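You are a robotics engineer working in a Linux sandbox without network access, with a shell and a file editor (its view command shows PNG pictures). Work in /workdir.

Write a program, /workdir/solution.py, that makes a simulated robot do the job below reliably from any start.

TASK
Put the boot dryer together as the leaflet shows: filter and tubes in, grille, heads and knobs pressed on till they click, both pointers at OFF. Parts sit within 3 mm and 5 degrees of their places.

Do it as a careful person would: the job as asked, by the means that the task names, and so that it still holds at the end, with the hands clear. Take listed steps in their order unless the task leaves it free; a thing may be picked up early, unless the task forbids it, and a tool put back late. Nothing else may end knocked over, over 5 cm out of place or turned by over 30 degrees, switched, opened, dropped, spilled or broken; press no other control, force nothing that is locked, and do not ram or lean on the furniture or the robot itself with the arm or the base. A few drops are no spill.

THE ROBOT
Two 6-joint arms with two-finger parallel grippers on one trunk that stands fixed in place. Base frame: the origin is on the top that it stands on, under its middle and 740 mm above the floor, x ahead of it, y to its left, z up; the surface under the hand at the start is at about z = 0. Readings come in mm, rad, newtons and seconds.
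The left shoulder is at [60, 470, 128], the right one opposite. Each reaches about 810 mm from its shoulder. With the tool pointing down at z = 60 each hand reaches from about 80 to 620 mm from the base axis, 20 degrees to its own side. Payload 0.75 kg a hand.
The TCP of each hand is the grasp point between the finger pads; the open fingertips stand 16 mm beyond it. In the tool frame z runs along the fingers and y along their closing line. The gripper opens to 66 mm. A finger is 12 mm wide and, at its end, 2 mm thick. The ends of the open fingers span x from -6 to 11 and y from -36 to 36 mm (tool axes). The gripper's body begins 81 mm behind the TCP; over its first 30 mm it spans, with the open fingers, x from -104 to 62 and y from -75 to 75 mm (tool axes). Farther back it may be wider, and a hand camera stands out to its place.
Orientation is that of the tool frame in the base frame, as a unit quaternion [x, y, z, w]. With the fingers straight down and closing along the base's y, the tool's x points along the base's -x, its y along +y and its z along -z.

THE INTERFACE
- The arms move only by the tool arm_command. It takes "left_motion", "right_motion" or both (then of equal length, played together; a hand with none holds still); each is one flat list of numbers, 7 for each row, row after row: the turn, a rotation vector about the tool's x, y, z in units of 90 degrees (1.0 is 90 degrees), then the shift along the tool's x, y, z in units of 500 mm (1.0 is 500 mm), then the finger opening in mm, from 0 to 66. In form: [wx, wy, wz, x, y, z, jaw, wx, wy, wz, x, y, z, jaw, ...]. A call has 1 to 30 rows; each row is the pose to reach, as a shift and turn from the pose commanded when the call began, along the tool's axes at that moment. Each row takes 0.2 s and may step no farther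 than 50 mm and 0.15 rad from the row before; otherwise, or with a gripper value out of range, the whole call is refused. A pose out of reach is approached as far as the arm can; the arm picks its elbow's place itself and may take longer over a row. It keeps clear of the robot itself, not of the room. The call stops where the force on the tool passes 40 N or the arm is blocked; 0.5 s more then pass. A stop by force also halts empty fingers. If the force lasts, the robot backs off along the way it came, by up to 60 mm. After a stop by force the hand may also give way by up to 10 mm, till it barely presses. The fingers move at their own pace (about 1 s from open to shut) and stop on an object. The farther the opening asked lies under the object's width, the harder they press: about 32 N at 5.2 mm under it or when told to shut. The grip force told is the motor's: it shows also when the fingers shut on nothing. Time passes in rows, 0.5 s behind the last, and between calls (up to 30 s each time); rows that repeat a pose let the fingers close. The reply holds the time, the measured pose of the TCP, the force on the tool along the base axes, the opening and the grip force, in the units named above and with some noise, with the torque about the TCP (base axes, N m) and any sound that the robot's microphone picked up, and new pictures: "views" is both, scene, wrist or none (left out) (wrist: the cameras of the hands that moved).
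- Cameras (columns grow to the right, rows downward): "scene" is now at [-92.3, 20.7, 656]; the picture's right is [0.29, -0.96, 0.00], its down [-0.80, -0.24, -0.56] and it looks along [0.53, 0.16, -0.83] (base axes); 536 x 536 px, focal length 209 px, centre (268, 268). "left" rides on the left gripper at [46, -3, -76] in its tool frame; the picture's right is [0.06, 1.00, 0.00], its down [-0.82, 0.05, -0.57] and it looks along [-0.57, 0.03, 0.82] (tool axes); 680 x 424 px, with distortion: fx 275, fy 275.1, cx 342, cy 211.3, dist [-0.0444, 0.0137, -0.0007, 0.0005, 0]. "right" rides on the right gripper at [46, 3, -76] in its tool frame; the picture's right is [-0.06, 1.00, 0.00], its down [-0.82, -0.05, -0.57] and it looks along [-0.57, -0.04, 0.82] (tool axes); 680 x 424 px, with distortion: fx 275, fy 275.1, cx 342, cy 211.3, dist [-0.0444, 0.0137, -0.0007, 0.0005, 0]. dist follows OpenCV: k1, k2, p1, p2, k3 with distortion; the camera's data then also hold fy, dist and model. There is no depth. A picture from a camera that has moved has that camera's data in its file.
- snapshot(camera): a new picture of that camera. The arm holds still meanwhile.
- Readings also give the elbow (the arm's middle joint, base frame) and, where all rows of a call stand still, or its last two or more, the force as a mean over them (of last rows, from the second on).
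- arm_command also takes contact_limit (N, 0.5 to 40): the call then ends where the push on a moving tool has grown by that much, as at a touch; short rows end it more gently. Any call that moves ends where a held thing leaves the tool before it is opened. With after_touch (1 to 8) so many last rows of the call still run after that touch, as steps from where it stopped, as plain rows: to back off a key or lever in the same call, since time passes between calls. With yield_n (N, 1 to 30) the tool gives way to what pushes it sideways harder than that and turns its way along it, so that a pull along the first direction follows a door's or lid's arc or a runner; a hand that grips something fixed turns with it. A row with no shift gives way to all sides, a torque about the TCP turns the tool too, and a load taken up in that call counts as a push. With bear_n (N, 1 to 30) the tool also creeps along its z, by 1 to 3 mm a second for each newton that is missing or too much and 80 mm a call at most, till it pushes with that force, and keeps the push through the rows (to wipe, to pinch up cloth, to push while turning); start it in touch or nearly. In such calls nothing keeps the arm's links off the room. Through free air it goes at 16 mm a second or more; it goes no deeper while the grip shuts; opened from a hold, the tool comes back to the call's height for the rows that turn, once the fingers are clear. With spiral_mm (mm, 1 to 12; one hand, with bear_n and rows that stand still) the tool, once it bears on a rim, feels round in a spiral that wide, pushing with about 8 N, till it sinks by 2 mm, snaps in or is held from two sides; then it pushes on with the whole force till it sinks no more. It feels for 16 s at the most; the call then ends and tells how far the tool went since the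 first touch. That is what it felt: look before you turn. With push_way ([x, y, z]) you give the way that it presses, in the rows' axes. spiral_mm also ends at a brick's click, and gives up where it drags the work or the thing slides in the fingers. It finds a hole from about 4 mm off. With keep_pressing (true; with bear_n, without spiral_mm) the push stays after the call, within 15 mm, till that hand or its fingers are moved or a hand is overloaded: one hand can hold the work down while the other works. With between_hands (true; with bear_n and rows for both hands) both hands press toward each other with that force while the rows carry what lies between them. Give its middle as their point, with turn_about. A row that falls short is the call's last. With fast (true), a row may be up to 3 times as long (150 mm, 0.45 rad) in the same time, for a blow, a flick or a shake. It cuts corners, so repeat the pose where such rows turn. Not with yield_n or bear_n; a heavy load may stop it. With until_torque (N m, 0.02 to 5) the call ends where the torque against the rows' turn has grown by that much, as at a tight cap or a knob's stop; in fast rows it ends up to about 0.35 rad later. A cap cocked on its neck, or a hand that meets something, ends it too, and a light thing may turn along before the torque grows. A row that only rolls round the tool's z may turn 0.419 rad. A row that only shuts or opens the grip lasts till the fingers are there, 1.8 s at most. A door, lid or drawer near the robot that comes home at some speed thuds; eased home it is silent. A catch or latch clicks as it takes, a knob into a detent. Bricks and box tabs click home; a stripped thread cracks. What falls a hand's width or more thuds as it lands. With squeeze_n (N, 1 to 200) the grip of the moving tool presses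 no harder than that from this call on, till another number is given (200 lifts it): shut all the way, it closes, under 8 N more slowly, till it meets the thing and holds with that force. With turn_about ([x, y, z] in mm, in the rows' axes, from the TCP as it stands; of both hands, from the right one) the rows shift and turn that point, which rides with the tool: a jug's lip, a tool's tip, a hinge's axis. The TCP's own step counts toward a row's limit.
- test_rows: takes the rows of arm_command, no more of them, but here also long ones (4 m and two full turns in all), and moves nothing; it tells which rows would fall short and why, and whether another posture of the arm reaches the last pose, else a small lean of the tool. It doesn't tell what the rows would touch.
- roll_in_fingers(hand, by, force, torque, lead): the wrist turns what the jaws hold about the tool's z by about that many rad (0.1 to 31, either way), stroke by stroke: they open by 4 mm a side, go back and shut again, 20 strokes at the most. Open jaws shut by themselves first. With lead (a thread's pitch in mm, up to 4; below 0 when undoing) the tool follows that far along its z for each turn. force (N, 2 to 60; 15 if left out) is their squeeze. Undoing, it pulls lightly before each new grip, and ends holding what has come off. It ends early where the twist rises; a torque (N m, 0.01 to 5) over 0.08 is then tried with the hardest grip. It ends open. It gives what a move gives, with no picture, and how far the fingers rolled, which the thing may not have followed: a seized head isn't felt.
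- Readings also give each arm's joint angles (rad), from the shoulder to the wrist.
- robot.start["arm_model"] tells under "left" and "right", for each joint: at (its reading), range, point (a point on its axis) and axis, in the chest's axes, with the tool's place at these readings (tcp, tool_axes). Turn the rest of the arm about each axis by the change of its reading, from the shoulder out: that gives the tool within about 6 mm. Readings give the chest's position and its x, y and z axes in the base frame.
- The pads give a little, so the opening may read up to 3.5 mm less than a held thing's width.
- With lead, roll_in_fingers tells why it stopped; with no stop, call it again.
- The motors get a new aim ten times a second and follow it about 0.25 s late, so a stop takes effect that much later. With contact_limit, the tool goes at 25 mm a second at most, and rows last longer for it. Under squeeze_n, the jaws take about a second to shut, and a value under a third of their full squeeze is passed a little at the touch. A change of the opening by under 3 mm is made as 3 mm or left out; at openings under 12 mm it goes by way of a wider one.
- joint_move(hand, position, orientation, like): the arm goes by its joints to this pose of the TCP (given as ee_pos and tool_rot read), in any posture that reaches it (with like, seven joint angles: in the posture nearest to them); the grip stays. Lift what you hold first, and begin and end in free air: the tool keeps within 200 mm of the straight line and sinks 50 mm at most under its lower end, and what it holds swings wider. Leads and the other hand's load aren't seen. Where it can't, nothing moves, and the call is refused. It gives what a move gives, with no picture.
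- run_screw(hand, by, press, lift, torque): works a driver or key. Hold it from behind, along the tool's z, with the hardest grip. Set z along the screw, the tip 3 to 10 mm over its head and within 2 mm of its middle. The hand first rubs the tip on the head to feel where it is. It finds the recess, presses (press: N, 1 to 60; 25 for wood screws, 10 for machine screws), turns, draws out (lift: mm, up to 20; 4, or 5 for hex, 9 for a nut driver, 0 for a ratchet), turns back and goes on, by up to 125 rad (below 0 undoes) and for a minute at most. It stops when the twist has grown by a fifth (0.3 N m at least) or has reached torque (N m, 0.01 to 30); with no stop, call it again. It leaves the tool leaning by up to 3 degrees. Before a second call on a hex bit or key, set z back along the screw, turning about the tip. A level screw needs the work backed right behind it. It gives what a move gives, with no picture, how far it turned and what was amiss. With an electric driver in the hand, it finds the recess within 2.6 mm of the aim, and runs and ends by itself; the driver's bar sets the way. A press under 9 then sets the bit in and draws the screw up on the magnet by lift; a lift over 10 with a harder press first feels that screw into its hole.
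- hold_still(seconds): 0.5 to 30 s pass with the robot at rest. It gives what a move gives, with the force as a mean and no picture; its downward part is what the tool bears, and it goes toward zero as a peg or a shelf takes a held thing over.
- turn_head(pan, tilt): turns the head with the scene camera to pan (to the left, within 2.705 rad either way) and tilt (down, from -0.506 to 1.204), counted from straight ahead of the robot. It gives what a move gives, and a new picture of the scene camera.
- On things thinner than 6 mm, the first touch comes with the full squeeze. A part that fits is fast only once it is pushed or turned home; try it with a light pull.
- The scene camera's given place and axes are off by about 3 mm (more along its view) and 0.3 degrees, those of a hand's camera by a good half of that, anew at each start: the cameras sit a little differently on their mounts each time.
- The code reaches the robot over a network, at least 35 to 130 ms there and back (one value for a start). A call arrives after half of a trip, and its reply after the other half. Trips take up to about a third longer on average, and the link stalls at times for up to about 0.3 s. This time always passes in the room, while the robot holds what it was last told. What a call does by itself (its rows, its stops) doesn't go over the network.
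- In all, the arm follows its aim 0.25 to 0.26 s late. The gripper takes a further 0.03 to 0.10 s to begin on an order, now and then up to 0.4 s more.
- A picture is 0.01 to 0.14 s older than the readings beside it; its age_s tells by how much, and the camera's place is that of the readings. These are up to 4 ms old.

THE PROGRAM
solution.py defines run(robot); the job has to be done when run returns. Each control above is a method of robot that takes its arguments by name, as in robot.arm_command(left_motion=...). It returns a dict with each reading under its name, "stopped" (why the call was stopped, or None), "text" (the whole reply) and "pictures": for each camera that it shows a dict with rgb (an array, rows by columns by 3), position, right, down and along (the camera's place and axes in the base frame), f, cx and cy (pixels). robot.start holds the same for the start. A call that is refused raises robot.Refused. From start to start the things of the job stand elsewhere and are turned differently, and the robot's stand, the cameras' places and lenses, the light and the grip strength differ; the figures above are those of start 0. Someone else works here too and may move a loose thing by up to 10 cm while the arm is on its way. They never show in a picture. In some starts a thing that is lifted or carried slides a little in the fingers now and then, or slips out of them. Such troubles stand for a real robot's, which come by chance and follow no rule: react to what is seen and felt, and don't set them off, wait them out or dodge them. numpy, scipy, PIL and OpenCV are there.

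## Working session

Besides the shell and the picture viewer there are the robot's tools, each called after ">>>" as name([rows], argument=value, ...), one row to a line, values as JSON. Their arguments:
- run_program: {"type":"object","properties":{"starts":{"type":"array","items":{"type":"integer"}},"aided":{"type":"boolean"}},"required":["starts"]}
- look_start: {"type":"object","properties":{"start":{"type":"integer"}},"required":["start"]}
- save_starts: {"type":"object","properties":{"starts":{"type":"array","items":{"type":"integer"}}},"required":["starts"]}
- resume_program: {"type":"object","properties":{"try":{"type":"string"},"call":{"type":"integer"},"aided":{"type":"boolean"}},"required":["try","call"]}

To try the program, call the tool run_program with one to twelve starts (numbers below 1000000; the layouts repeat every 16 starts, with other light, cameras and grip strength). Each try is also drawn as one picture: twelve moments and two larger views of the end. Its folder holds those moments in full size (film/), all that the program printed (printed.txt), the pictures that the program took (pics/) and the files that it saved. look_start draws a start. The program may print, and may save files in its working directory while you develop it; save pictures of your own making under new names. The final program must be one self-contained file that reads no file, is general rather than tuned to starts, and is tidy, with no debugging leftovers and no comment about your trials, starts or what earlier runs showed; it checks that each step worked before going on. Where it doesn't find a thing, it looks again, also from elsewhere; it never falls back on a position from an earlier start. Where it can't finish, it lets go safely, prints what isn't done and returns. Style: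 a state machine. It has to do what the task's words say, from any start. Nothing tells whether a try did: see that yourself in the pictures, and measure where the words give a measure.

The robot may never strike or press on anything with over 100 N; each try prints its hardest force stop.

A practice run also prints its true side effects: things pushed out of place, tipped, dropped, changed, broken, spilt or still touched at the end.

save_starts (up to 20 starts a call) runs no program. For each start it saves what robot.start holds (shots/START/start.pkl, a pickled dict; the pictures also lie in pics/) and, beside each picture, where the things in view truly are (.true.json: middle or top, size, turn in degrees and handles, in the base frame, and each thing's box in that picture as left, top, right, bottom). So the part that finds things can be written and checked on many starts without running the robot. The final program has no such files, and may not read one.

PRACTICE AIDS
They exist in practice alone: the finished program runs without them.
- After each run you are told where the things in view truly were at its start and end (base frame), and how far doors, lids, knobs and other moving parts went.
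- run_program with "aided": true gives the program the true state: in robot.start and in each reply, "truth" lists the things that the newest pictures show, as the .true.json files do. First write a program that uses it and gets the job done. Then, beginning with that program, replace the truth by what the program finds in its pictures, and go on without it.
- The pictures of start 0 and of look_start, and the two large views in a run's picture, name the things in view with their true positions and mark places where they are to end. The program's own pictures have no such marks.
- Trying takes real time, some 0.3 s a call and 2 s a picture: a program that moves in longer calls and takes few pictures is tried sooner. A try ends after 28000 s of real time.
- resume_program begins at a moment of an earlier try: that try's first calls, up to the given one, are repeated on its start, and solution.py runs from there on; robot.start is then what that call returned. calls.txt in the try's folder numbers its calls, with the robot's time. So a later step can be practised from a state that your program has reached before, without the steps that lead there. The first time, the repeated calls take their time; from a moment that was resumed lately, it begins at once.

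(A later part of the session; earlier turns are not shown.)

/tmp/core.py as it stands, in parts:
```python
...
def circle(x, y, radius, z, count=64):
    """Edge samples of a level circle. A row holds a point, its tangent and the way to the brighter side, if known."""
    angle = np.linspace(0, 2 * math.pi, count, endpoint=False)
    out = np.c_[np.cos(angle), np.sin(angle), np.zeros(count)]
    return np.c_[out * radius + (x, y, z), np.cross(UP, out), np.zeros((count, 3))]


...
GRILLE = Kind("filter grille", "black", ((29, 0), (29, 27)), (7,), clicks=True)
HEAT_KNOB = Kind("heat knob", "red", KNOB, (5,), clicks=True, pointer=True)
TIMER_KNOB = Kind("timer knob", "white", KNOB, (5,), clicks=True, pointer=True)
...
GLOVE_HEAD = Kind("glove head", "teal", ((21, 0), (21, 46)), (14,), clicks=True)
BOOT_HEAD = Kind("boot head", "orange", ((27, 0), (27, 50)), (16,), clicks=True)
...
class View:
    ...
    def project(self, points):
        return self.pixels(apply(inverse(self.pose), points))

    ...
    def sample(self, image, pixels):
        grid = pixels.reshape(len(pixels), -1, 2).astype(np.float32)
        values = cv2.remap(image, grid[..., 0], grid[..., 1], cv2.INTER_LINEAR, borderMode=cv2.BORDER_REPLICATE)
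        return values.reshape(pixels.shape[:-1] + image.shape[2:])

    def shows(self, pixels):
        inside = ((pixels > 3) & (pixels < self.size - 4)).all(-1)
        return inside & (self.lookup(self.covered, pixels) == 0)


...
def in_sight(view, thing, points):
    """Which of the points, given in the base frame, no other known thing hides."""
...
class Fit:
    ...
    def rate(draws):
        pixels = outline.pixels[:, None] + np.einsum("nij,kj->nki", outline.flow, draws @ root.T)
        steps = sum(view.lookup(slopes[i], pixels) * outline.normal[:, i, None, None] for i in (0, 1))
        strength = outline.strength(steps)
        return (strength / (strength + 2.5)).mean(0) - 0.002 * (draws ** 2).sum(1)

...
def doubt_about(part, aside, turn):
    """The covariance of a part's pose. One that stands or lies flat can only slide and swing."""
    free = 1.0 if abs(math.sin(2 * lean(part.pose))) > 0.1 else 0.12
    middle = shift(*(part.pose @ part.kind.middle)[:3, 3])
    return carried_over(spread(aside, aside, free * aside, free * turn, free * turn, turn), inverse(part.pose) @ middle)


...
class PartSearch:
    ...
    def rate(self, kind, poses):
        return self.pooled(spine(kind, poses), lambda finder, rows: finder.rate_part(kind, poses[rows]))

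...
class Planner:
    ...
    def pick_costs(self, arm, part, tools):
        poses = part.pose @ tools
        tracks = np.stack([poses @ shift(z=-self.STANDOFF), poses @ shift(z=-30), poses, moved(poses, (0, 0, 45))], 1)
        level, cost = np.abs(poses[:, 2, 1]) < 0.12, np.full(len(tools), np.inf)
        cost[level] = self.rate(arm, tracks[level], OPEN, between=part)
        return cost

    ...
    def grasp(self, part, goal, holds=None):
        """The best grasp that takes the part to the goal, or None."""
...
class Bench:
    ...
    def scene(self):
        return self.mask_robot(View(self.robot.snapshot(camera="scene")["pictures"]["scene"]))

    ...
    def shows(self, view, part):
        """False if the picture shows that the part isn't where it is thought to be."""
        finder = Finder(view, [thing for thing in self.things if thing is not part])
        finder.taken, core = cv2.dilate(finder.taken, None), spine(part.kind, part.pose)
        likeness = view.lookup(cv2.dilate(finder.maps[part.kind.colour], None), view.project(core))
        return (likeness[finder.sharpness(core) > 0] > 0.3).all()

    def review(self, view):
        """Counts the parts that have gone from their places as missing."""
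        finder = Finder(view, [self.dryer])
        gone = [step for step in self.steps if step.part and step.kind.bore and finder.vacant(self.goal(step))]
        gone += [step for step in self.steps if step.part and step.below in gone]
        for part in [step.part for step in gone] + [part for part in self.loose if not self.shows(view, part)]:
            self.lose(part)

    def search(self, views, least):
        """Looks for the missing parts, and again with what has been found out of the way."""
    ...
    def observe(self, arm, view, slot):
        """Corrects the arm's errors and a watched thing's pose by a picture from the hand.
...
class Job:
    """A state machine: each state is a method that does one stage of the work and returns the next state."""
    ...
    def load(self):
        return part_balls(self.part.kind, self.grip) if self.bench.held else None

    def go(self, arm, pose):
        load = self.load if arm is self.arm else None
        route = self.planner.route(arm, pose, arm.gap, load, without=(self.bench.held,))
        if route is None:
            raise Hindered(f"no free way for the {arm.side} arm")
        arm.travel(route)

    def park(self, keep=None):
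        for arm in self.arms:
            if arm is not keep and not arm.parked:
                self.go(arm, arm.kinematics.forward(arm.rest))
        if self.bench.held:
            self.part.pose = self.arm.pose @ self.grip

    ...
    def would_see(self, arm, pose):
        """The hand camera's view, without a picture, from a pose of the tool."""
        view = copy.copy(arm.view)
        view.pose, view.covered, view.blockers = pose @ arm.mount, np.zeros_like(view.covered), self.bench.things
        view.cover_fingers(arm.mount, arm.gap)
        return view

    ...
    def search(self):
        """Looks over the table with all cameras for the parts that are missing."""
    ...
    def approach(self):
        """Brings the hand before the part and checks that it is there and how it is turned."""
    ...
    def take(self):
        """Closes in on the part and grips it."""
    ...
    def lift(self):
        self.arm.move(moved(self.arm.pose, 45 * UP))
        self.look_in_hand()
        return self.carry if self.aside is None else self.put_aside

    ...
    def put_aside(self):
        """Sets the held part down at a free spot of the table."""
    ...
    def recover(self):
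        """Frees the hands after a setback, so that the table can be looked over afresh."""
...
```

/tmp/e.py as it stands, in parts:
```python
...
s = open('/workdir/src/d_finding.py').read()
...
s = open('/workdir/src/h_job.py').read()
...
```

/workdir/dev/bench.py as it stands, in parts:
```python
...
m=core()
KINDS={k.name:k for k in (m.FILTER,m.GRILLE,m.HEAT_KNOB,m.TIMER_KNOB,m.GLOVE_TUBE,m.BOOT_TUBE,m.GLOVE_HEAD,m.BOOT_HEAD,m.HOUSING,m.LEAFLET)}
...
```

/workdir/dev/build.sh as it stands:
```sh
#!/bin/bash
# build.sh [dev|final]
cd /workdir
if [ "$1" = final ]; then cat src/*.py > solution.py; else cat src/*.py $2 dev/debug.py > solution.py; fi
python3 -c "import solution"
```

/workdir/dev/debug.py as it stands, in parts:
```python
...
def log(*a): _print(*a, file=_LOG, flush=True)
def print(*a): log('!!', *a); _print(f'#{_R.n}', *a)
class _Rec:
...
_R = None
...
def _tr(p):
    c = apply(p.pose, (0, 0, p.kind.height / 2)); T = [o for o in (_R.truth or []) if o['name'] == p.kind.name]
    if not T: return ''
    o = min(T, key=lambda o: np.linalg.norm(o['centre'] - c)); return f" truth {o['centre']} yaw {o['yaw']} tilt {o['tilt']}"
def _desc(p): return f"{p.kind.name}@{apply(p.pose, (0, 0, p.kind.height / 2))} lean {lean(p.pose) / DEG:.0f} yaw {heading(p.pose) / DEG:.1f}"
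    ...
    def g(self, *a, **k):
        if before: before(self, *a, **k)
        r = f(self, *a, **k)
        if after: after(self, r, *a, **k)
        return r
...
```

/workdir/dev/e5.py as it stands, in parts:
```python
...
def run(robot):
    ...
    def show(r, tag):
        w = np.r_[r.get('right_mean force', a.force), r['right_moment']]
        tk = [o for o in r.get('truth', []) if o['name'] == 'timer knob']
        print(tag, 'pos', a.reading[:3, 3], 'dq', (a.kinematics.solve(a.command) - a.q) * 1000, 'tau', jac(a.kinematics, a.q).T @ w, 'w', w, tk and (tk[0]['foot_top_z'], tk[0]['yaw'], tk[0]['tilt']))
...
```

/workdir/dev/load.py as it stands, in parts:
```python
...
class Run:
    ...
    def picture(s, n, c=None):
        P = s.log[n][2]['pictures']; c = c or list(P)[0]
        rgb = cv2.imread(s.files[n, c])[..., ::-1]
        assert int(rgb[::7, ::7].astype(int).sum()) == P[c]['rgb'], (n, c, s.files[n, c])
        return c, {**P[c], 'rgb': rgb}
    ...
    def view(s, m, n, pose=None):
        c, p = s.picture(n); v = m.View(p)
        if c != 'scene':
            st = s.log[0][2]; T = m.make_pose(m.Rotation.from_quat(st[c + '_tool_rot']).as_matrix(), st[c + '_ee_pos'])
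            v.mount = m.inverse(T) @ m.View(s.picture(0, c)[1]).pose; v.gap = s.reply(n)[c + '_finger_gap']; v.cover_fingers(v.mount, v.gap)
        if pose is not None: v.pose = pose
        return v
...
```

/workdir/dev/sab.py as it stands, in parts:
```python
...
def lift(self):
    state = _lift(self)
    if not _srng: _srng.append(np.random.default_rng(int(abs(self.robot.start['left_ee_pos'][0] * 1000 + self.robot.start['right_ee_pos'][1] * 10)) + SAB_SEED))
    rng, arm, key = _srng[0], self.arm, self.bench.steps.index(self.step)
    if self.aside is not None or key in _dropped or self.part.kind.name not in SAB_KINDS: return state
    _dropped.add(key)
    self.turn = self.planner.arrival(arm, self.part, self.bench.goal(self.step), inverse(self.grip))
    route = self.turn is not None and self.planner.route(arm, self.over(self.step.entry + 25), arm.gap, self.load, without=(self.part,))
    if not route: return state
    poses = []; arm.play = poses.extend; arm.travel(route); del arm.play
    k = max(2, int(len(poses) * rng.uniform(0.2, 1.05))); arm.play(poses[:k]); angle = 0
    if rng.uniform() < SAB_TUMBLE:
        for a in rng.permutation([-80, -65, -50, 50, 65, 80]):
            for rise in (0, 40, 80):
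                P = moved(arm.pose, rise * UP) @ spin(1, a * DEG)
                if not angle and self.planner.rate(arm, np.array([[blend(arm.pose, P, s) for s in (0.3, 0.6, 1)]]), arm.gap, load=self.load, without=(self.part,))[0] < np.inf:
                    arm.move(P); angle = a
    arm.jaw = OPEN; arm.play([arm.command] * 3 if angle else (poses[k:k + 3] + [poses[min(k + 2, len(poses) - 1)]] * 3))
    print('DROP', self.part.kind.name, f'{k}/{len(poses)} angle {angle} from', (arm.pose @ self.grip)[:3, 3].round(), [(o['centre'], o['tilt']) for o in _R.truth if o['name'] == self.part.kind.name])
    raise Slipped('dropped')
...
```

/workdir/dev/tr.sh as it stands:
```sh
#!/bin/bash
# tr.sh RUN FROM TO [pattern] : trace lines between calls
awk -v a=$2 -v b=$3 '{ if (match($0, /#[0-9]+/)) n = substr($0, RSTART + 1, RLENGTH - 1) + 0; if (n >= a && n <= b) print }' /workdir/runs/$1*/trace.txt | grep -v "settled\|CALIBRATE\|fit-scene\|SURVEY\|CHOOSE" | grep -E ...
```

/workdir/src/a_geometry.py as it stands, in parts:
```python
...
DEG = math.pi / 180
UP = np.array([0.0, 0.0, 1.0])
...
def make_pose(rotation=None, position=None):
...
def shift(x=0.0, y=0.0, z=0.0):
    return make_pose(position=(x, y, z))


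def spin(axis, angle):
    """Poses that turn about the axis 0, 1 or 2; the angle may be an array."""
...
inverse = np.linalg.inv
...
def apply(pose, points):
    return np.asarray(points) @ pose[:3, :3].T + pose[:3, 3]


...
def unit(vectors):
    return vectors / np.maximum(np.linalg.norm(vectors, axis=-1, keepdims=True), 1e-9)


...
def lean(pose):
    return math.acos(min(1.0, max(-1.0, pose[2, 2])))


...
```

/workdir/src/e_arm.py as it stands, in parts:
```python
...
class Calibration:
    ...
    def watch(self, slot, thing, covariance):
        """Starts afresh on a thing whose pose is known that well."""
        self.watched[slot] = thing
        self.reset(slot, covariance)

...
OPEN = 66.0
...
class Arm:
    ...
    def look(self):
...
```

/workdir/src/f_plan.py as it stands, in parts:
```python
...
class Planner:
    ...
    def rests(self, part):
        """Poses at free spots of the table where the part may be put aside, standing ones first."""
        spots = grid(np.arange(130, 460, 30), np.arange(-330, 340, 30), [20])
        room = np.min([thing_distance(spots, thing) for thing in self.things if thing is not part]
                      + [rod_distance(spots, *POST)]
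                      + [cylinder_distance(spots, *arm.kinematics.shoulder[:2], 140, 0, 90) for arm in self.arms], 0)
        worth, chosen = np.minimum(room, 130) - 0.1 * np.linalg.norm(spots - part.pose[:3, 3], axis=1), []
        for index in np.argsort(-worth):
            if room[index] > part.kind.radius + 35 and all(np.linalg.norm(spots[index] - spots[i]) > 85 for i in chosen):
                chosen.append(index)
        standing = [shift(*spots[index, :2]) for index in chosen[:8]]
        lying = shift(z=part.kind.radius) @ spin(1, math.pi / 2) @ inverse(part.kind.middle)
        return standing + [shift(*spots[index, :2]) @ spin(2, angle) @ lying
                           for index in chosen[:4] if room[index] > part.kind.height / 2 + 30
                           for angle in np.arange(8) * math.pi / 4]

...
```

```bash
cd /workdir/dev; sed -i 's|t.pose=shift(\*t.o\[.centre.\]\[:2\])@spin(2,(t.o\[.yaw.\]+FLIP\*180)\*DEG)@resting(t.kind,True)|t.pose=shift(*t.o["centre"][:2],t.kind.radius)@spin(2,(t.o["yaw"]+FLIP*180)*DEG)@spin(1,math.pi/2)@inverse(t.kind.middle)|' plantest.py; sed -n 40,52p plantest.py; timeout 550 python3 plantest.py 8 9 10 11 12 13 14 15
```

```text
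            else:
                for _,p,s in O:
                    r=P.relay(p,d.pose@shift(*s))
                    if r: p.pose=r[1]; line+=' [relay %s %s%d %s%s]'%(k.name,r[0].arm.side[0],round(180-lean(r[0].tool)/DEG),r[1][:2,3].round(),'L'*int(lean(r[1])>1)); break
                else:
                    line+=' [NONE %s]'%k.name; break
    return line+' t=%.0f'%(time.time()-t0)
if __name__=='__main__':
    with Pool(2) as p:
        for l in p.imap(one,[int(a) for a in sys.argv[1:]] or range(16)): print(l,flush=True)
 8 n=14 l10/6 l10/6 l10/7 r10/7 l20/3 [relay glove tube l90 [105. -60.]L] r90/9 l10/3 l90/13 r20/4 l37/5 l10/4 l30/4 t=6
 9 n=14 l10/6 l20/5 l10/7 r20/7 l10/3 l44/4 l20/3 l50/7 l10/4 r10/4 r37/4 l37/4 t=6
10 n=14 l10/6 l10/6 l10/7 r10/7 l10/3 l30/3 l10/3 l20/3 l10/4 r20/4 l10/3 l30/4 t=4
11 n=14 l10/6 l10/6 l30/8 r10/7 l10/3 l37/4 l20/3 l44/7 l10/4 r20/4 l37/4 r50/5 t=5
12 n=14 l10/6 l20/6 l20/7 r20/7 l10/3 l37/7 l10/3 l20/4 l10/4 r20/4 l20/4 l37/6 t=5
13 n=14 l10/6 r20/5 r25/10 r10/7 l10/3 l44/8 l20/3 l55/7 l10/4 r10/4 l37/4 [relay boot head l10 [280. 300.]] l65/8 t=6
14 n=14 l10/6 l10/6 l10/7 r20/7 l10/3 l30/3 l10/3 l20/3 l10/4 r30/4 l20/4 l30/4 t=4
15 n=14 l20/7 l10/6 l10/7 r10/7 l10/3 l44/5 l20/3 l55/7 r10/4 l10/4 l30/4 r50/5 t=6
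```

```bash
cd /workdir; cat > dev/e_ends.py <<'E'

def _run(self):
    import pickle
    state = self.stow
    while state != self.choose: state = state()
    bench, planner = self.bench, self.planner; shots = []
    def shoot(part, label):
        for end, frame in (('top', part.pose), ('foot', part.pose @ part.kind.flip)):
            if frame[2, 2] < -0.5: continue
            face = apply(frame, part.kind.height * UP)
            for lo, hi in ((25, 45), (45, 65)):
                best = None
                for arm in self.arms:
                    poses = np.array([shift(*face[:2], z) @ spin(2, b * DEG) @ shift(x) @ spin(1, math.pi - t * DEG) for b in range(0, 360, 15) for t in (0, 15, 30, 45, 60) for x, z in ((20, 70), (40, 70), (40, 90), (70, 70), (70, 100), (0, 100))])
                    cost = planner.rate(arm, poses[:, None], OPEN)
                    for i in np.argsort(cost):
                        if cost[i] == np.inf: break
                        v = self.would_see(arm, poses[i]); el = math.asin(unit(v.pose[:3, 3] - face) @ frame[:3, 2]) / DEG
                        ring = apply(frame, circle(0, 0, part.kind.radius, part.kind.height, 8)[:, :3])
                        if lo < el < hi and v.shows(v.project(ring)).all() and in_sight(v, part, ring).all():
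                            if not best or cost[i] < best[0]: best = cost[i], arm, poses[i], el
                            break
                if best:
                    _, arm, pose, el = best; self.park(keep=arm); self.go(arm, pose)
                    self.calibration.watch('part', part, doubt_about(part, 4, 0.06)); v = arm.look(); ok = bench.observe(arm, v, 'part')
                    shots.append((_R.n, part.kind.name, label, end, el, part.pose.copy(), v.pose.copy(), ok)); print(part.kind.name, label, end, round(el), ok)
        self.park()
    for kind in (GRILLE, HEAT_KNOB, TIMER_KNOB, GLOVE_HEAD, BOOT_HEAD):
        part = next(p for p in bench.loose if p.kind is kind); self.step = next(s for s in bench.steps if s.kind is kind)
        shoot(part, 'standing')
        for stage in ('lying', 'inverted'):
            rests = planner.rests(part); holds = planner.holds(kind) + planner.holds(kind, by_foot=True)
            holds = [h for h in holds if planner.pick_costs(h.arm, part, h.tool).min() < np.inf]
            rests = [r for r in rests if lean(r) > 1] if stage == 'lying' else [r @ kind.flip for r in rests if lean(r) < 1]
            plan = next(((g, r) for r in rests for g in [planner.grasp(part, r, holds)] if g), None)
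            if not plan: print('no plan', kind.name, stage); break
            g, self.aside = plan; self.arm, self.tool, self.part = g.arm, g.tool, part; aside = self.aside
            print(kind.name, stage, g.arm.side, round(180 - lean(g.tool) / DEG), aside[:3, 3].round())
            try:
                self.approach(); self.take(); self.lift(); self.put_aside(); self.park()
            except Hindered as e:
                print('HINDERED', e); self.recover(); self.park(); break
            log('AT', _desc(part), _tr(part)); bench.review(bench.scene())
            if part not in bench.things:
                print('lost'); self.search(); part = min((p for p in bench.loose if p.kind is kind), key=lambda p: np.linalg.norm(p.pose[:3, 3] - aside[:3, 3]))
            shoot(part, stage)
        pickle.dump(shots, open('shots.pkl', 'wb'))
Job.run = _run
E
dev/build.sh dev dev/e_ends.py
```

```text
(no output)
```

>>> run_program(starts=[0,9], aided=true)

```text
start 0: the program ran to its end; ended at 704 s after 288 calls; force stops 0; side effects: none; picture: runs/017_start0/film.png
truly, at the start (base frame, mm): dryer base middle [438.0, 13.0, 44.0], turned -92.0 degrees; air filter middle [209.0, 228.0, 11.0], turned 125.0 degrees; boot tube middle [352.0, 393.0, 83.0], turned 51.0 degrees; boot tube middle [412.0, 269.0, 83.0], turned 98.0 degrees; glove tube middle [326.0, 319.0, 55.0], turned -92.0 degrees; glove tube middle [293.0, 238.0, 55.0], turned -90.0 degrees; filter grille middle [257.0, -7.0, 14.0], turned -120.0 degrees; heat knob middle [304.0, -85.0, 11.0], turned 12.0 degrees; timer knob middle [272.0, -186.0, 11.0], turned -135.0 degrees; boot head middle [211.0, 138.0, 25.0], turned -123.0 degrees; boot head middle [271.0, 396.0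, 25.0], turned 120.0 degrees; glove head middle [86.0, -184.0, 23.0], turned 52.0 degrees; glove head middle [125.0, -52.0, 23.0], turned 101.0 degrees; leaflet middle [655.0, 50.0, 133.0], turned -92.0 degrees
truly, at the end (base frame, mm): dryer base middle [438.0, 13.0, 44.0], turned -92.0 degrees; air filter middle [209.0, 228.0, 11.0], turned 125.0 degrees; boot tube middle [352.0, 393.0, 83.0], turned 51.0 degrees; boot tube middle [412.0, 269.0, 83.0], turned 98.0 degrees; glove tube middle [326.0, 319.0, 55.0], turned -92.0 degrees; glove tube middle [293.0, 238.0, 55.0], turned -90.0 degrees; filter grille middle [392.0, -302.0, 14.0], turned 115.0 degrees; heat knob middle [237.0, 1.0, 16.0], turned -1.0 degrees; timer knob middle [238.0, -240.0, 16.0], turned -90.0 degrees; boot head middle [116.0, 187.0, 27.0], turned 141.0 degrees; boot head middle [271.0, 396.0, 25.0], turned 120.0 degrees; glove head middle [121.0, -178.0, 23.0], turned 116.0 degrees; glove head middle [125.0, -52.0, 23.0], turned 101.0 degrees
#22 filter grille standing top 64 True
#24 filter grille lying right 50 [ 386. -300.   29.]
#54 filter grille lying top 33 True
#57 filter grille lying foot 25 True
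#58 filter grille inverted right 136 [ 400. -300.   27.]
#86 filter grille inverted foot 64 True
#90 heat knob standing top 57 True
#92 heat knob lying right 57 [250.  10.  16.]
#122 heat knob lying top 30 True
#127 heat knob lying foot 30 True
#129 no plan heat knob inverted
#131 timer knob standing top 57 True
#132 timer knob lying right 57 [ 240. -240.   16.]
#160 timer knob lying top 30 True
#163 timer knob lying foot 28 True
#164 no plan timer knob inverted
#167 glove head standing top 34 True
#169 glove head standing top 51 True
#171 glove head lying right 57 [ 107. -180.   21.]
#198 glove head lying top 32 True
#201 glove head lying foot 27 True
#202 glove head inverted right 136 [ 130. -180.   46.]
#231 glove head inverted foot 34 True
#235 glove head inverted foot 61 True
#239 boot head standing top 32 True
#241 boot head standing top 50 True
#243 boot head lying left 44 [105. 120.  27.]
#274 boot head lying top 26 False
#277 boot head lying foot 25 False
#279 boot head inverted left 115 [130. 120.  50.]
#282 HINDERED the boot head isn't where it was
calls 288 cpu 48

start 9: the program crashed; ended at 351 s after 125 calls; force stops 1, the hardest at 40 N; side effects: dry grille is still touched; picture: runs/017_start9/film.png
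truly, at the start (base frame, mm): dryer base middle [427.0, 27.0, 44.0], turned -98.0 degrees; air filter middle [194.0, 76.0, 11.0], turned 176.0 degrees; boot tube middle [364.0, 387.0, 83.0], turned -152.0 degrees; boot tube middle [416.0, 240.0, 83.0], turned -72.0 degrees; glove tube middle [253.0, 294.0, 55.0], turned -70.0 degrees; glove tube middle [348.0, 282.0, 55.0], turned -71.0 degrees; filter grille middle [155.0, -18.0, 14.0], turned -79.0 degrees; heat knob middle [265.0, -21.0, 11.0], turned 128.0 degrees; timer knob middle [205.0, -139.0, 11.0], turned 139.0 degrees; boot head middle [142.0, 148.0, 25.0], turned -170.0 degrees; boot head middle [168.0, 289.0, 25.0], turned 115.0 degrees; glove head middle [70.0, -222.0, 23.0], turned -59.0 degrees; glove head middle [273.0, 70.0, 23.0], turned -12.0 degrees; leaflet middle [662.0, 65.0, 133.0], turned -92.0 degrees
truly, at the end (base frame, mm): dryer base middle [393.0, -43.0, 44.0], turned -98.0 degrees; air filter middle [194.0, 76.0, 11.0], turned 176.0 degrees; boot tube middle [364.0, 387.0, 83.0], turned -152.0 degrees; boot tube middle [416.0, 240.0, 83.0], turned -72.0 degrees; glove tube middle [253.0, 294.0, 55.0], turned -70.0 degrees; glove tube middle [348.0, 282.0, 55.0], turned -71.0 degrees; filter grille middle [337.0, -477.0, 410.0], turned 26.0 degrees; heat knob middle [265.0, -21.0, 11.0], turned 128.0 degrees; timer knob middle [205.0, -139.0, 11.0], turned 139.0 degrees; boot head middle [142.0, 148.0, 25.0], turned -170.0 degrees; boot head middle [168.0, 289.0, 25.0], turned 115.0 degrees; glove head middle [70.0, -222.0, 23.0], turned -59.0 degrees; glove head middle [273.0, 70.0, 23.0], turned -12.0 degrees
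#51 filter grille standing top 64 True
#53 filter grille lying right 44 [ 266. -270.   29.]
#82 filter grille lying top 33 True
#85 filter grille lying foot 25 True
#86 filter grille inverted right 130 [ 280. -270.   27.]
#102 HINDERED the right arm was stopped: stopped in row 2 (right hand): the force on the tool passed its limit at 40 N (the readings are from after the stop); the commanded pose is now the measured one
#108 heat knob standing top 57 True
#110 heat knob lying right 50 [ 270. -270.   16.]
#113 HINDERED the heat knob isn't where it was
#120 timer knob standing top 57 True
#122 timer knob lying right 57 [ 190. -130.   16.]
calls 124 cpu 41
Traceback (most recent call last):
  File "solution.py", line 2039, in run
    try: _J = Job(_R); _J.run()
                       ~~~~~~^^
  File "solution.py", line 1970, in _run
    self.approach(); self.take(); self.lift(); self.put_aside(); self.park()
    ~~~~~~~~~~~~~^^
  File "solution.py", line 2020, in g
    r = f(self, *a, **k)
  File "solution.py", line 1712, in approach
    self.go(arm, part.pose @ self.tool @ shift(z=-Planner.STANDOFF))
    ~~~~~~~^^^^^^^^^^^^^^^^^^^^^^^^^^^^^^^^^^^^^^^^^^^^^^^^^^^^^^^^^
  File "solution.py", line 1470, in go
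    arm.travel(route)
    ~~~~~~~~~~^^^^^^^
  File "solution.py", line 969, in travel
    self.play(poses)
    ~~~~~~~~~^^^^^^^
  File "solution.py", line 927, in play
    reply = self.robot.arm_command(**{self.side + "_motion": [float(value) for value in rows]})
  File "solution.py", line 1996, in call
    r = getattr(s._r, name)(**kw); s.n += 1; s.log.append((name, kw, s._strip(r)))
Refused: row 1 steps farther than a row can; nothing moved
```

```bash
cd /workdir; cat > dev/endpics.py <<'E'
import sys; sys.path.insert(0,'/workdir/dev')
from load import *
from bench import KINDS, m
tiles = []
for name in sys.argv[2:]:
    r = Run(name)
    for n, kind, label, end, el, pose, vp, ok in pickle.load(open(r.dir + '/shots.pkl', 'rb')):
        v = r.view(m, n, vp); k = KINDS[kind]; c = v.project(m.apply(pose, k.height / 2 * m.UP)); s = int(275 * (np.hypot(k.radius, k.height / 2) + 8) / np.linalg.norm(vp[:3, 3] - pose[:3, 3]) * 1.1)
        img = cv2.imread(r.files[n, r.picture(n)[0]]); t = cv2.resize(cv2.getRectSubPix(img, (2 * s, 2 * s), tuple(map(float, c))), (200, 200), interpolation=cv2.INTER_CUBIC)
        cv2.putText(t, f'{label[:3]} {end} {el:.0f}', (2, 14), 0, 0.5, (0, 0, 255), 1); tiles.append(t)
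while len(tiles) % 6: tiles.append(tiles[0] * 0)
cv2.imwrite(sys.argv[1], np.vstack([np.hstack(tiles[i:i + 6]) for i in range(0, len(tiles), 6)]))
E
python3 dev/endpics.py /tmp/ends.png 017_start0 017_start9; W=200 dev/tr.sh 017_start9 86 125 | grep -v "fit dryer"; W=200 dev/tr.sh 017_start0 255 290 | grep -v "fit dryer"
```

```text
#86 APPROACH right filter grille@[ 278.8 -272.3 29.7] lean 90 yaw 0.3 tilt 130 aside=True
 #89 fit filter grille: m=0.97 n=117 s=0.59 d=[-0.6 -0. 0.9] [ 0.1 -0.4 0. ]
#89 TAKE
 #91 fit filter grille: m=0.97 n=116 s=0.60 d=[ 0.2 -0.1 0. ] [ 0. -0.1 -0. ]
#95 LIFT
 #97 fit filter grille: m=0.97 n=76 s=0.54 d=[1.6 1.9 1.6] [-0.1 3.5 -0. ]
 #97 fit filter grille: m=0.97 n=76 s=0.58 d=[1.7 1.9 1.6] [-0.1 3.6 -0. ]
 pads in part [-1.3 -1.9 5.7] gap 56.0 filter grille@[ 277.7 -271.8 72.8] lean 93 yaw 176.7 truth [273.0, -274.0, 72.0] yaw 89.0 tilt 94
#97 PUT_ASIDE
 #100 fit filter grille: m=0.84 n=76 s=0.52 d=[0.4 0. 0.3] [-0.1 -0.2 -0. ]
 #100 fit filter grille: m=0.84 n=76 s=0.52 d=[0.4 0. 0.3] [-0.1 -0.3 0. ]
 pads in part [-1.7 -2. 5.3] gap 55.9 filter grille@[ 280.6 -270.1 59.8] lean 179 yaw -59.8 truth [276.0, -271.0, 60.0] yaw 177.0 tilt 179
 #102 t=267.6 arm_command {} | stops so far: 1, the hardest at 40 N / stopped in row 2 (right hand): the force on the tool passed its limit at 40 N (the readings are from after the stop); the commande
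!! HINDERED the right arm was stopped: stopped in row 2 (right hand): the force on the tool passed its limit at 40 N (the readings are from after the stop); the commanded pose is now the measured one
#102 RECOVER
 #103 t=268.5 arm_command {} | stops so far: 1, the hardest at 40 N
 #104 t=269.9 arm_command {} | stops so far: 1, the hardest at 40 N
 #105 t=275.2 arm_command {} | stops so far: 1, the hardest at 40 N
 #106 t=282.7 arm_command {} | stops so far: 1, the hardest at 40 N
 #107 t=284.9 arm_command {} | stops so far: 1, the hardest at 40 N
 #108 fit heat knob: m=0.79 n=155 s=0.40 d=[-1. -3.8 -0.2] [0.4 0.1 0. ]
!! heat knob standing top 57 True
 #109 t=291.9 arm_command {} | stops so far: 1, the hardest at 40 N
 #110 t=294.1 arm_command {} | stops so far: 1, the hardest at 40 N
!! heat knob lying right 50 [ 270. -270. 16.]
#110 APPROACH right heat knob@[270.2 -19.8 10.2] lean 0 yaw 0.0 tilt 50 aside=True
 #111 t=301.6 arm_command {} | stops so far: 1, the hardest at 40 N
 #112 t=304.9 arm_command {} | stops so far: 1, the hardest at 40 N
 #113 fit heat knob: none
 lost heat knob@[ 297.8 -520.9 336.1] lean 133 yaw -0.4
!! HINDERED the heat knob isn't where it was
#113 RECOVER
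 #114 t=305.9 arm_command {} | stops so far: 1, the hardest at 40 N
 #115 t=307.3 arm_command {} | stops so far: 1, the hardest at 40 N
 #116 t=313.9 arm_command {} | stops so far: 1, the hardest at 40 N
 #117 t=317.0 arm_command {} | stops so far: 1, the hardest at 40 N
 #118 t=324.4 arm_command {} | stops so far: 1, the hardest at 40 N
 #119 t=327.9 arm_command {} | stops so far: 1, the hardest at 40 N
 #120 fit timer knob: m=0.72 n=159 s=0.36 d=[ 1.3 -0.6 0.5] [0.4 0.2 0. ]
!! timer knob standing top 57 True
 #121 t=334.8 arm_command {} | stops so far: 1, the hardest at 40 N
 #122 t=338.3 arm_command {} | stops so far: 1, the hardest at 40 N
!! timer knob lying right 57 [ 190. -130. 16.]
#122 APPROACH right timer knob@[ 210.1 -137.8 10.3] lean 0 yaw -0.0 tilt 57 aside=True
 #123 t=346.8 arm_command {} | stops so far: 1, the hardest at 40 N
 #124 t=351.2 arm_command {} | right hand out of reach, approached as far as the arm can: row 19 (row 19: joint 5 at its end (1 is at the shoulder); short by 15.0 mm and 0.07 rad) / stops so far: 1, t
Traceback (most recent call last):
 File "solution.py", line 2039, in run
 try: _J = Job(_R); _J.run()
 ~~~~~~^^
 File "solution.py", line 1970, in _run
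 self.approach(); self.take(); self.lift(); self.put_aside(); self.park()
 ~~~~~~~~~~~~~^^
 File "solution.py", line 2020, in g
 r = f(self, *a, **k)
 File "solution.py", line 1712, in approach
 self.go(arm, part.pose @ self.tool @ shift(z=-Planner.STANDOFF))
 ~~~~~~~^^^^^^^^^^^^^^^^^^^^^^^^^^^^^^^^^^^^^^^^^^^^^^^^^^^^^^^^^
 File "solution.py", line 1470, in go
 arm.travel(route)
 ~~~~~~~~~~^^^^^^^
 File "solution.py", line 969, in travel
 self.play(poses)
 ~~~~~~~~~^^^^^^^
 File "solution.py", line 927, in play
 reply = self.robot.arm_command(**{self.side + "_motion": [float(value) for value in rows]})
 File "solution.py", line 1996, in call
 r = getattr(s._r, name)(**kw); s.n += 1; s.log.append((name, kw, s._strip(r)))
Refused: row 1 steps farther than a row can; nothing moved
 #255 fit boot head: m=0.99 n=92 s=0.63 d=[ 1.1 -0.2 0.4] [ 0.2 -0.6 0. ]
 #255 fit boot head: m=1.00 n=92 s=0.63 d=[ 1.1 -0.2 0.4] [ 0.2 -0.6 0. ]
 pads in part [ 0.2 1.4 27.5] gap 52.0 boot head@[217.3 141.3 66.9] lean 1 yaw -0.1 truth [210.0, 138.0, 67.0] yaw -123.0 tilt 1
#255 PUT_ASIDE
 #257 fit boot head: m=0.88 n=93 s=0.46 d=[ 0.1 0.1 -0.1] [ 0. -0.1 -0. ]
 #257 fit boot head: m=0.88 n=93 s=0.46 d=[ 0.1 0.1 -0.1] [ 0. -0.1 -0. ]
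 pads in part [ 0.1 1.3 27.6] gap 52.0 boot head@[132.4 119.8 71.6] lean 89 yaw -89.8 truth [125.0, 119.0, 73.0] yaw -94.0 tilt 89
 #260 push 0 h=5.3 off [-0.5 -0.4] F [ 0.9 -1.4 0.9] gap 52.0
 #261 push 0 h=3.6 off [-0.6 -0.2] F [ 0.9 -1.6 1.3] gap 52.0
 #262 push 0 h=1.6 off [-0.9 -0.2] F [-0.1 -1.2 1.2] gap 52.0
 #263 push 0 h=-0.8 off [-1. 0.1] F [0.5 0. 1.1] gap 52.0
 #264 push 0 h=-1.3 off [-0.9 -0.3] F [0.1 2.5 6.9] gap 52.0
AT boot head@[130. 120. 27.] lean 90 yaw 0.0 truth [122.0, 123.0, 27.0] yaw -90.0 tilt 90
 #274 fit boot head: m=0.06 n=141 s=0.04 d=[ 0.1 0.4 -0.3] [-0.4 0. 0. ]
!! boot head lying top 26 False
 #277 fit boot head: m=0.09 n=141 s=0.04 d=[0. 6.1 2.7] [3.5 0. 0. ]
!! boot head lying foot 25 False
!! boot head inverted left 115 [130. 120. 50.]
#279 APPROACH left boot head@[130. 120. 27.] lean 90 yaw 0.0 tilt 115 aside=True
 #282 fit boot head: m=0.06 n=142 s=0.03 d=[-0.1 0.4 0.6] [ 0.9 -0.1 -0. ]
 lost boot head@[130. 120. 27.] lean 90 yaw 0.0
!! HINDERED the boot head isn't where it was
#282 RECOVER
```

View /tmp/ends.png

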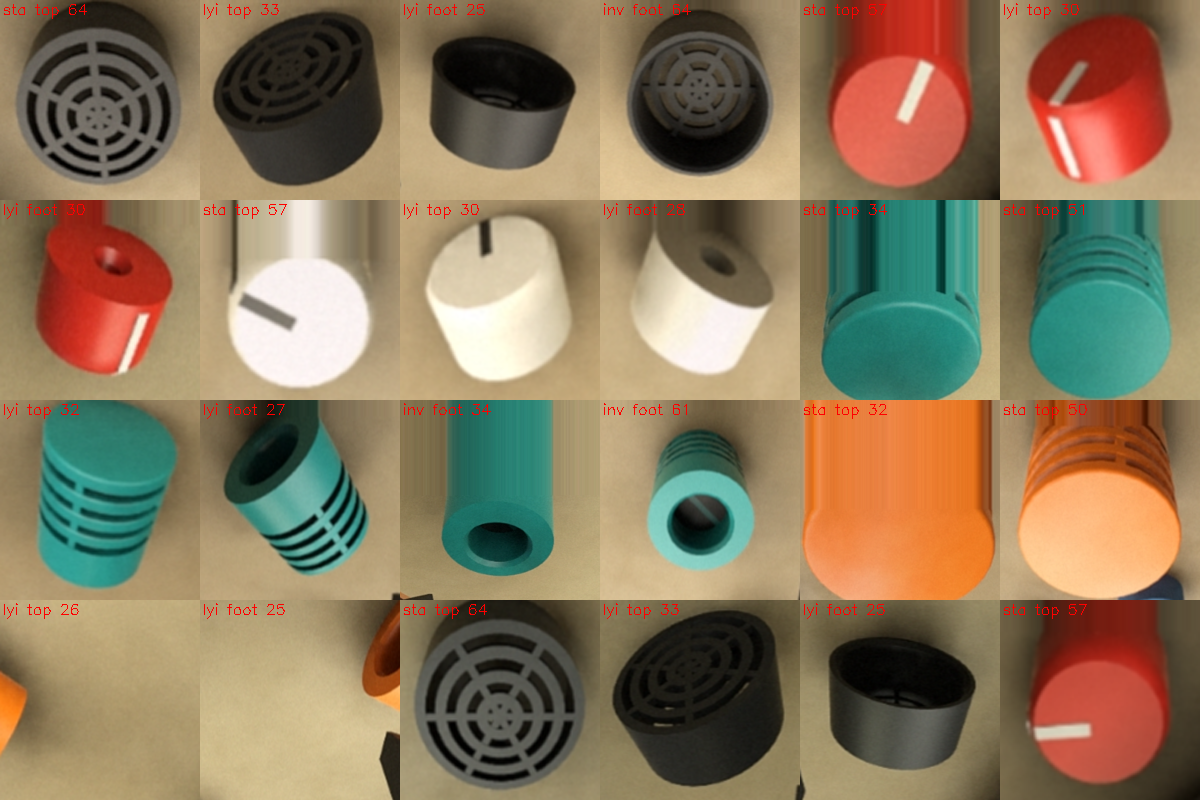

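```bash
cd /workdir; python3 - <<'E'
import sys; sys.path.insert(0,'/workdir/dev')
from load import *
from bench import KINDS, m
r = Run('017_start9')
for n in range(98, 104):
    c, kw, rep = r.log[n]
    if c == 'arm_command': print(n, len(kw['right_motion'])//7, np.round(np.array(kw['right_motion'][-7:-1])*[90,90,90,500,500,500],1), rep['right_ee_pos'], rep['right_contact_force'], rep['right_moment'], rep['right_joint angles'], rep['right_elbow'])
rep = r.log[102][2]; T = m.make_pose(m.Rotation.from_quat(rep['right_tool_rot']).as_matrix(), rep['right_ee_pos']); print(T)
print([(o['name'], o['centre']) for o in r.log[100][2]['truth']])
r = Run('017_start0')
for n, kind, label, end, el, pose, vp, ok in pickle.load(open(r.dir + '/shots.pkl', 'rb')):
    if not ok: continue
    v = r.view(m, n, vp); k = KINDS[kind]; eye = m.apply(m.inverse(pose), vp[:3, 3]); b = np.arctan2(eye[1], eye[0])
    def prof(P): 
        g = v.sample(v.rgb, v.project(m.apply(pose, P))).mean(-1); return np.median(g, 1)
    def edges(x, g):
        d = np.gradient(g, x); i = [j for j in range(1, len(x) - 1) if abs(d[j]) >= abs(d[j - 1]) and abs(d[j]) > abs(d[j + 1]) and abs(d[j]) > 3]; return ' '.join(f'{x[j]:.1f}({d[j]:+.0f})' for j in i)
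    R = np.arange(1, k.radius + 2, 0.2); A = np.linspace(0, 6.28, 40)
    print(kind, label, end, round(el), 'radial:', edges(R, prof(np.stack([np.outer(R, np.cos(A)), np.outer(R, np.sin(A)), np.full((len(R), 40), k.height * (end == 'top'))], -1))))
    if 'head' in kind:
        Z = np.arange(-2, k.height + 2, 0.2); A = b + np.linspace(-.6, .6, 20)
        print('      axial:', edges(Z, prof(np.stack([np.outer(Z * 0 + k.radius, np.cos(A)), np.outer(Z * 0 + k.radius, np.sin(A)), np.outer(Z, A * 0 + 1)], -1))))
E
```

```text
98 30 [-15.5  32.7 146.7  12.4  -0.   18.3] [273.7, -260.9, 78.4] [-0.4, -3.2, 0.5] [0.08, -0.06, 0.06] [1.22, 0.056, 0.0, 2.231, -0.763, 1.197, 1.225] [86.0, -398.1, 424.0]
99 21 [15.3  3.2 76.2  4.2  7.9  2.3] [270.5, -257.8, 69.6] [0.2, -2.4, -0.1] [0.01, -0.03, 0.05] [1.197, 0.229, 0.0, 2.058, -0.646, 1.405, 2.522] [106.0, -353.0, 406.9]
101 3 [ 0.7 -1.1 -1.1 20.  -4.1 19.9] [269.5, -257.1, 46.6] [-4.6, -5.3, 12.8] [1.11, -0.28, 0.31] [1.201, 0.297, 0.0, 2.061, -0.648, 1.368, 2.597] [112.1, -335.0, 398.0]
102 2 [ 0.1  0.1 -2.7 10.5 -1.2 11. ] [269.2, -257.2, 43.9] [0.7, -1.3, 0.4] [0.12, -0.01, 0.05] [1.206, 0.3, 0.0, 2.07, -0.66, 1.358, 2.649] [112.2, -334.0, 397.0]
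103 2 [-0.3  0.5  0.3 -0.5  1.1 -1.8] [269.3, -257.3, 44.0] [0.1, -0.2, -1.3] [-0.07, 0.01, 0.01] [1.206, 0.3, 0.0, 2.07, -0.66, 1.358, 2.648] [112.2, -334.0, 397.0]
[[  -0.28    0.87    0.41  269.2 ]
 [   0.64    0.49   -0.59 -257.2 ]
 [  -0.72    0.1    -0.69   43.9 ]
 [   0.      0.      0.      1.  ]]
[('dryer base', [393.0, -43.0, 44.0]), ('air filter', [194.0, 76.0, 11.0]), ('boot tube', [364.0, 387.0, 83.0]), ('boot tube', [416.0, 240.0, 83.0]), ('glove tube', [253.0, 294.0, 55.0]), ('glove tube', [348.0, 282.0, 55.0]), ('filter grille', [276.0, -271.0, 60.0]), ('heat knob', [265.0, -21.0, 11.0]), ('timer knob', [205.0, -139.0, 11.0]), ('boot head', [142.0, 148.0, 25.0]), ('boot head', [168.0, 289.0, 25.0]), ('glove head', [70.0, -222.0, 23.0]), ('glove head', [273.0, 70.0, 23.0])]
filter grille standing top 64 radial: 3.4(-12) 4.4(+16) 5.0(+9) 8.4(-69) 11.2(+59) 15.4(-68) 18.2(+63) 22.2(-64) 25.4(+59) 29.0(+24)
filter grille lying top 33 radial: 2.2(-3) 4.6(+5) 7.6(-8) 8.4(-13) 11.2(+12) 11.8(+12) 15.2(-12) 18.2(+13) 22.2(-15) 25.6(+13) 29.2(+43)
filter grille lying foot 25 radial: 26.4(+4) 28.8(+35) 30.4(+10)
filter grille inverted foot 64 radial: 2.0(+10) 2.8(-3) 3.6(+8) 4.4(+5) 5.6(-12) 6.2(-8) 6.6(-8) 7.8(-9) 8.6(-6) 9.2(+9) 9.8(-8) 10.8(-8) 11.6(+4) 12.0(-5) 13.0(+6) 14.6(+5) 15.0(+4) 17.0(-24) 18.8(-13) 21.4(+4) 23.2(+5) 24.8(+12) 27.0(+40) 29.2(+41)
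heat knob standing top 57 radial: 14.6(-48) 16.6(+11) 17.0(-5) 17.4(+4)
heat knob lying top 30 radial: 14.0(+7) 14.6(+14) 15.0(+14) 15.6(+6) 16.6(+4) 17.4(+9)
heat knob lying foot 30 radial: 2.2(-30) 3.4(-6) 5.0(+9) 5.6(+11) 12.6(-3) 15.6(+14) 16.4(+8)
timer knob standing top 57 radial: 14.6(-43) 15.4(-49) 17.0(-5)
timer knob lying top 30 radial: 15.6(-34) 17.0(+3) 17.4(-8)
timer knob lying foot 28 radial: 3.2(+17) 3.8(+12) 5.0(+21) 6.6(+3) 13.2(+9) 14.0(+6) 14.8(+11) 15.8(+26) 16.8(-6) 17.2(+3)
glove head standing top 34 radial: 14.2(+4) 19.4(+9) 20.6(+26) 21.4(+22)
      axial: 40.8(-3) 42.4(+6) 44.0(+5) 45.8(+42) 46.8(-50)
glove head standing top 51 radial: 19.8(+8) 20.4(+9) 21.0(-15) 21.6(+7) 22.4(+9)
      axial: 21.2(+9) 25.4(-8) 26.0(-19) 28.0(+12) 31.4(+12) 33.4(-28) 35.4(+20) 38.4(+12) 40.2(-28) 41.8(+14) 42.4(+22) 46.0(+29)
glove head lying top 32 radial: 20.8(+7)
      axial: -0.8(-10) 0.2(-11) 17.4(-39) 20.6(+44) 23.8(+7) 25.4(-44) 27.8(+44) 30.8(+9) 32.8(-55) 35.6(+50) 38.2(+10) 40.0(-53) 42.8(+57) 45.8(+17) 47.2(-29)
glove head lying foot 27 radial: 10.6(+6) 12.8(+9) 13.8(+10) 14.8(+3) 20.8(+34) 21.4(+42) 22.0(+14)
      axial: -0.0(+81) 17.6(-87) 20.6(+91) 24.6(-82) 27.8(+83) 31.8(-80) 35.0(+78) 39.0(-74) 42.0(+71)
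glove head inverted foot 34 radial: 6.6(-5) 8.6(+4) 9.6(+6) 10.6(+20) 11.2(+20) 12.4(+9) 13.4(+31) 21.0(+67)
      axial: -0.0(+13) 1.0(-4) 1.8(+3)
glove head inverted foot 61 radial: 2.2(+7) 4.2(+4) 5.0(+4) 5.6(+9) 7.6(+3) 10.0(+14) 10.6(+18) 12.6(+61) 13.2(+60) 21.0(-12)
      axial: -0.0(-32) 2.6(-6) 16.0(-6) 16.8(-5) 18.0(-8) 20.2(+7) 23.4(-6) 24.6(-10) 27.4(+5) 28.4(+7) 28.8(+7) 30.8(-7) 31.4(-7) 32.0(-7) 32.4(-7) 33.0(-6) 34.2(+4) 35.4(+7) 36.0(+7) 38.2(-6) 39.0(-7) 39.8(-5) 40.4(-5) 43.4(+4) 44.0(+4) 45.2(+6) 46.6(+9) 47.0(+9)
boot head standing top 32 radial: 13.2(-4) 25.2(+5) 25.6(+3) 26.6(-13) 27.2(+6) 28.4(+4)
      axial: 
boot head standing top 50 radial: 26.8(-47) 28.2(+19)
      axial: 20.0(+6) 27.8(-5) 31.8(+12) 33.4(-6) 35.4(-12) 37.0(+10) 37.8(+9) 40.2(+7) 41.0(-5) 41.6(-10) 43.0(-7) 44.0(-14) 45.6(+19) 50.0(+37)
```

```bash
cd /workdir; python3 - <<'E'
import sys; sys.path.insert(0,'/workdir/dev')
from load import *
from bench import KINDS, m
r = Run('017_start9'); S = pickle.load(open(r.dir + '/states.pkl', 'rb'))
for n, name, T in S: print(n, name, [p[:3, 3].round(0) for k, p in T if k == 'dryer base'], end=' | ')
print(); last = None
for n, (c, kw, rep) in enumerate(r.log):
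    t = [o['centre'] for o in rep.get('truth') or [] if o['name'] == 'dryer base']
    if t and t != last: print(n, t); last = t
E
W=170 dev/tr.sh 017_start9 0 52 "!!|dryer|SEARCH|search" | head -30
```

```text
0 stow [] | 3 survey [] | 4 calibrate [array([434.,  29.,   0.])] | 12 calibrate [array([434.,  30.,   0.])] | 20 calibrate [array([433.,  30.,   0.])] | 20 search [array([433.,  30.,   0.])] | 53 approach [array([433.,  30.,   0.])] | 56 take [array([433.,  29.,   0.])] | 63 lift [array([433.,  29.,   0.])] | 65 put_aside [array([433.,  29.,   0.])] | 86 approach [array([433.,  30.,   0.])] | 89 take [array([433.,  30.,   0.])] | 95 lift [array([433.,  30.,   0.])] | 97 put_aside [array([433.,  30.,   0.])] | 102 recover [array([433.,  30.,   0.])] | 110 approach [array([433.,  30.,   0.])] | 113 recover [array([433.,  30.,   0.])] | 122 approach [array([433.,  30.,   0.])] | 
0 [[427.0, 27.0, 44.0]]
54 [[393.0, -43.0, 44.0]]
 #4 search 12 1.15 
 #4 search ['glove tube'] 1.15
 #6 fit dryer base: m=0.91 n=460 s=0.59 d=[ 17.5 -17.6 4.4] [-0.9 -2.2 -2.7]
 #8 fit dryer base: m=0.88 n=481 s=0.55 d=[0.7 1.3 0. ] [ 0.1 -0.2 0.1]
 #10 fit dryer base: m=0.94 n=398 s=0.63 d=[-0.8 0.5 -0.3] [0.1 0.1 0.1]
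 #14 fit dryer base: m=0.98 n=511 s=0.66 d=[-3.7 7.7 3.8] [ 2.2 0.8 -0.6]
 #16 fit dryer base: m=0.97 n=377 s=0.65 d=[ 0.9 -2.5 -0.3] [ 0. -0. 0.1]
 #18 fit dryer base: m=0.98 n=479 s=0.67 d=[-0.9 0.8 0.9] [ 0.1 0.1 -0.1]
#20 SEARCH
 #24 fit dryer base: m=0.83 n=500 s=0.48 d=[-5.3 -3.7 -2. ] [-0.4 0.3 0.2]
 #26 fit dryer base: none
 #28 fit dryer base: m=0.77 n=428 s=0.47 d=[ 3.1 -4.5 -0.5] [-0.3 -0.2 -0.1]
 #31 fit dryer base: m=0.90 n=258 s=0.54 d=[1.1 0. 0.1] [ 0. -0. -0.1]
 #33 fit dryer base: m=0.97 n=501 s=0.62 d=[ 1.1 0.9 -0.1] [ 0.1 -0.1 0.1]
 #38 fit dryer base: m=1.00 n=39 s=0.48 d=[-3.1 -1.1 3.5] [0. 0.5 0.1]
 #40 fit dryer base: m=0.93 n=510 s=0.54 d=[-2.3 -1.4 3.1] [-0. 0.3 -0. ]
 #43 fit dryer base: none
 #45 fit dryer base: m=0.98 n=502 s=0.64 d=[-0.8 0.3 0.6] [0.2 0.2 0. ]
 #47 fit dryer base: m=0.96 n=278 s=0.62 d=[-2.4 -1.8 0.6] [0.1 0.1 0.3]
 #48 search ['glove tube'] 1.15
 #48 search ['glove tube'] 0.95 
!! filter grille standing top 64 True
!! filter grille lying right 44 [ 266. -270. 29.]
```

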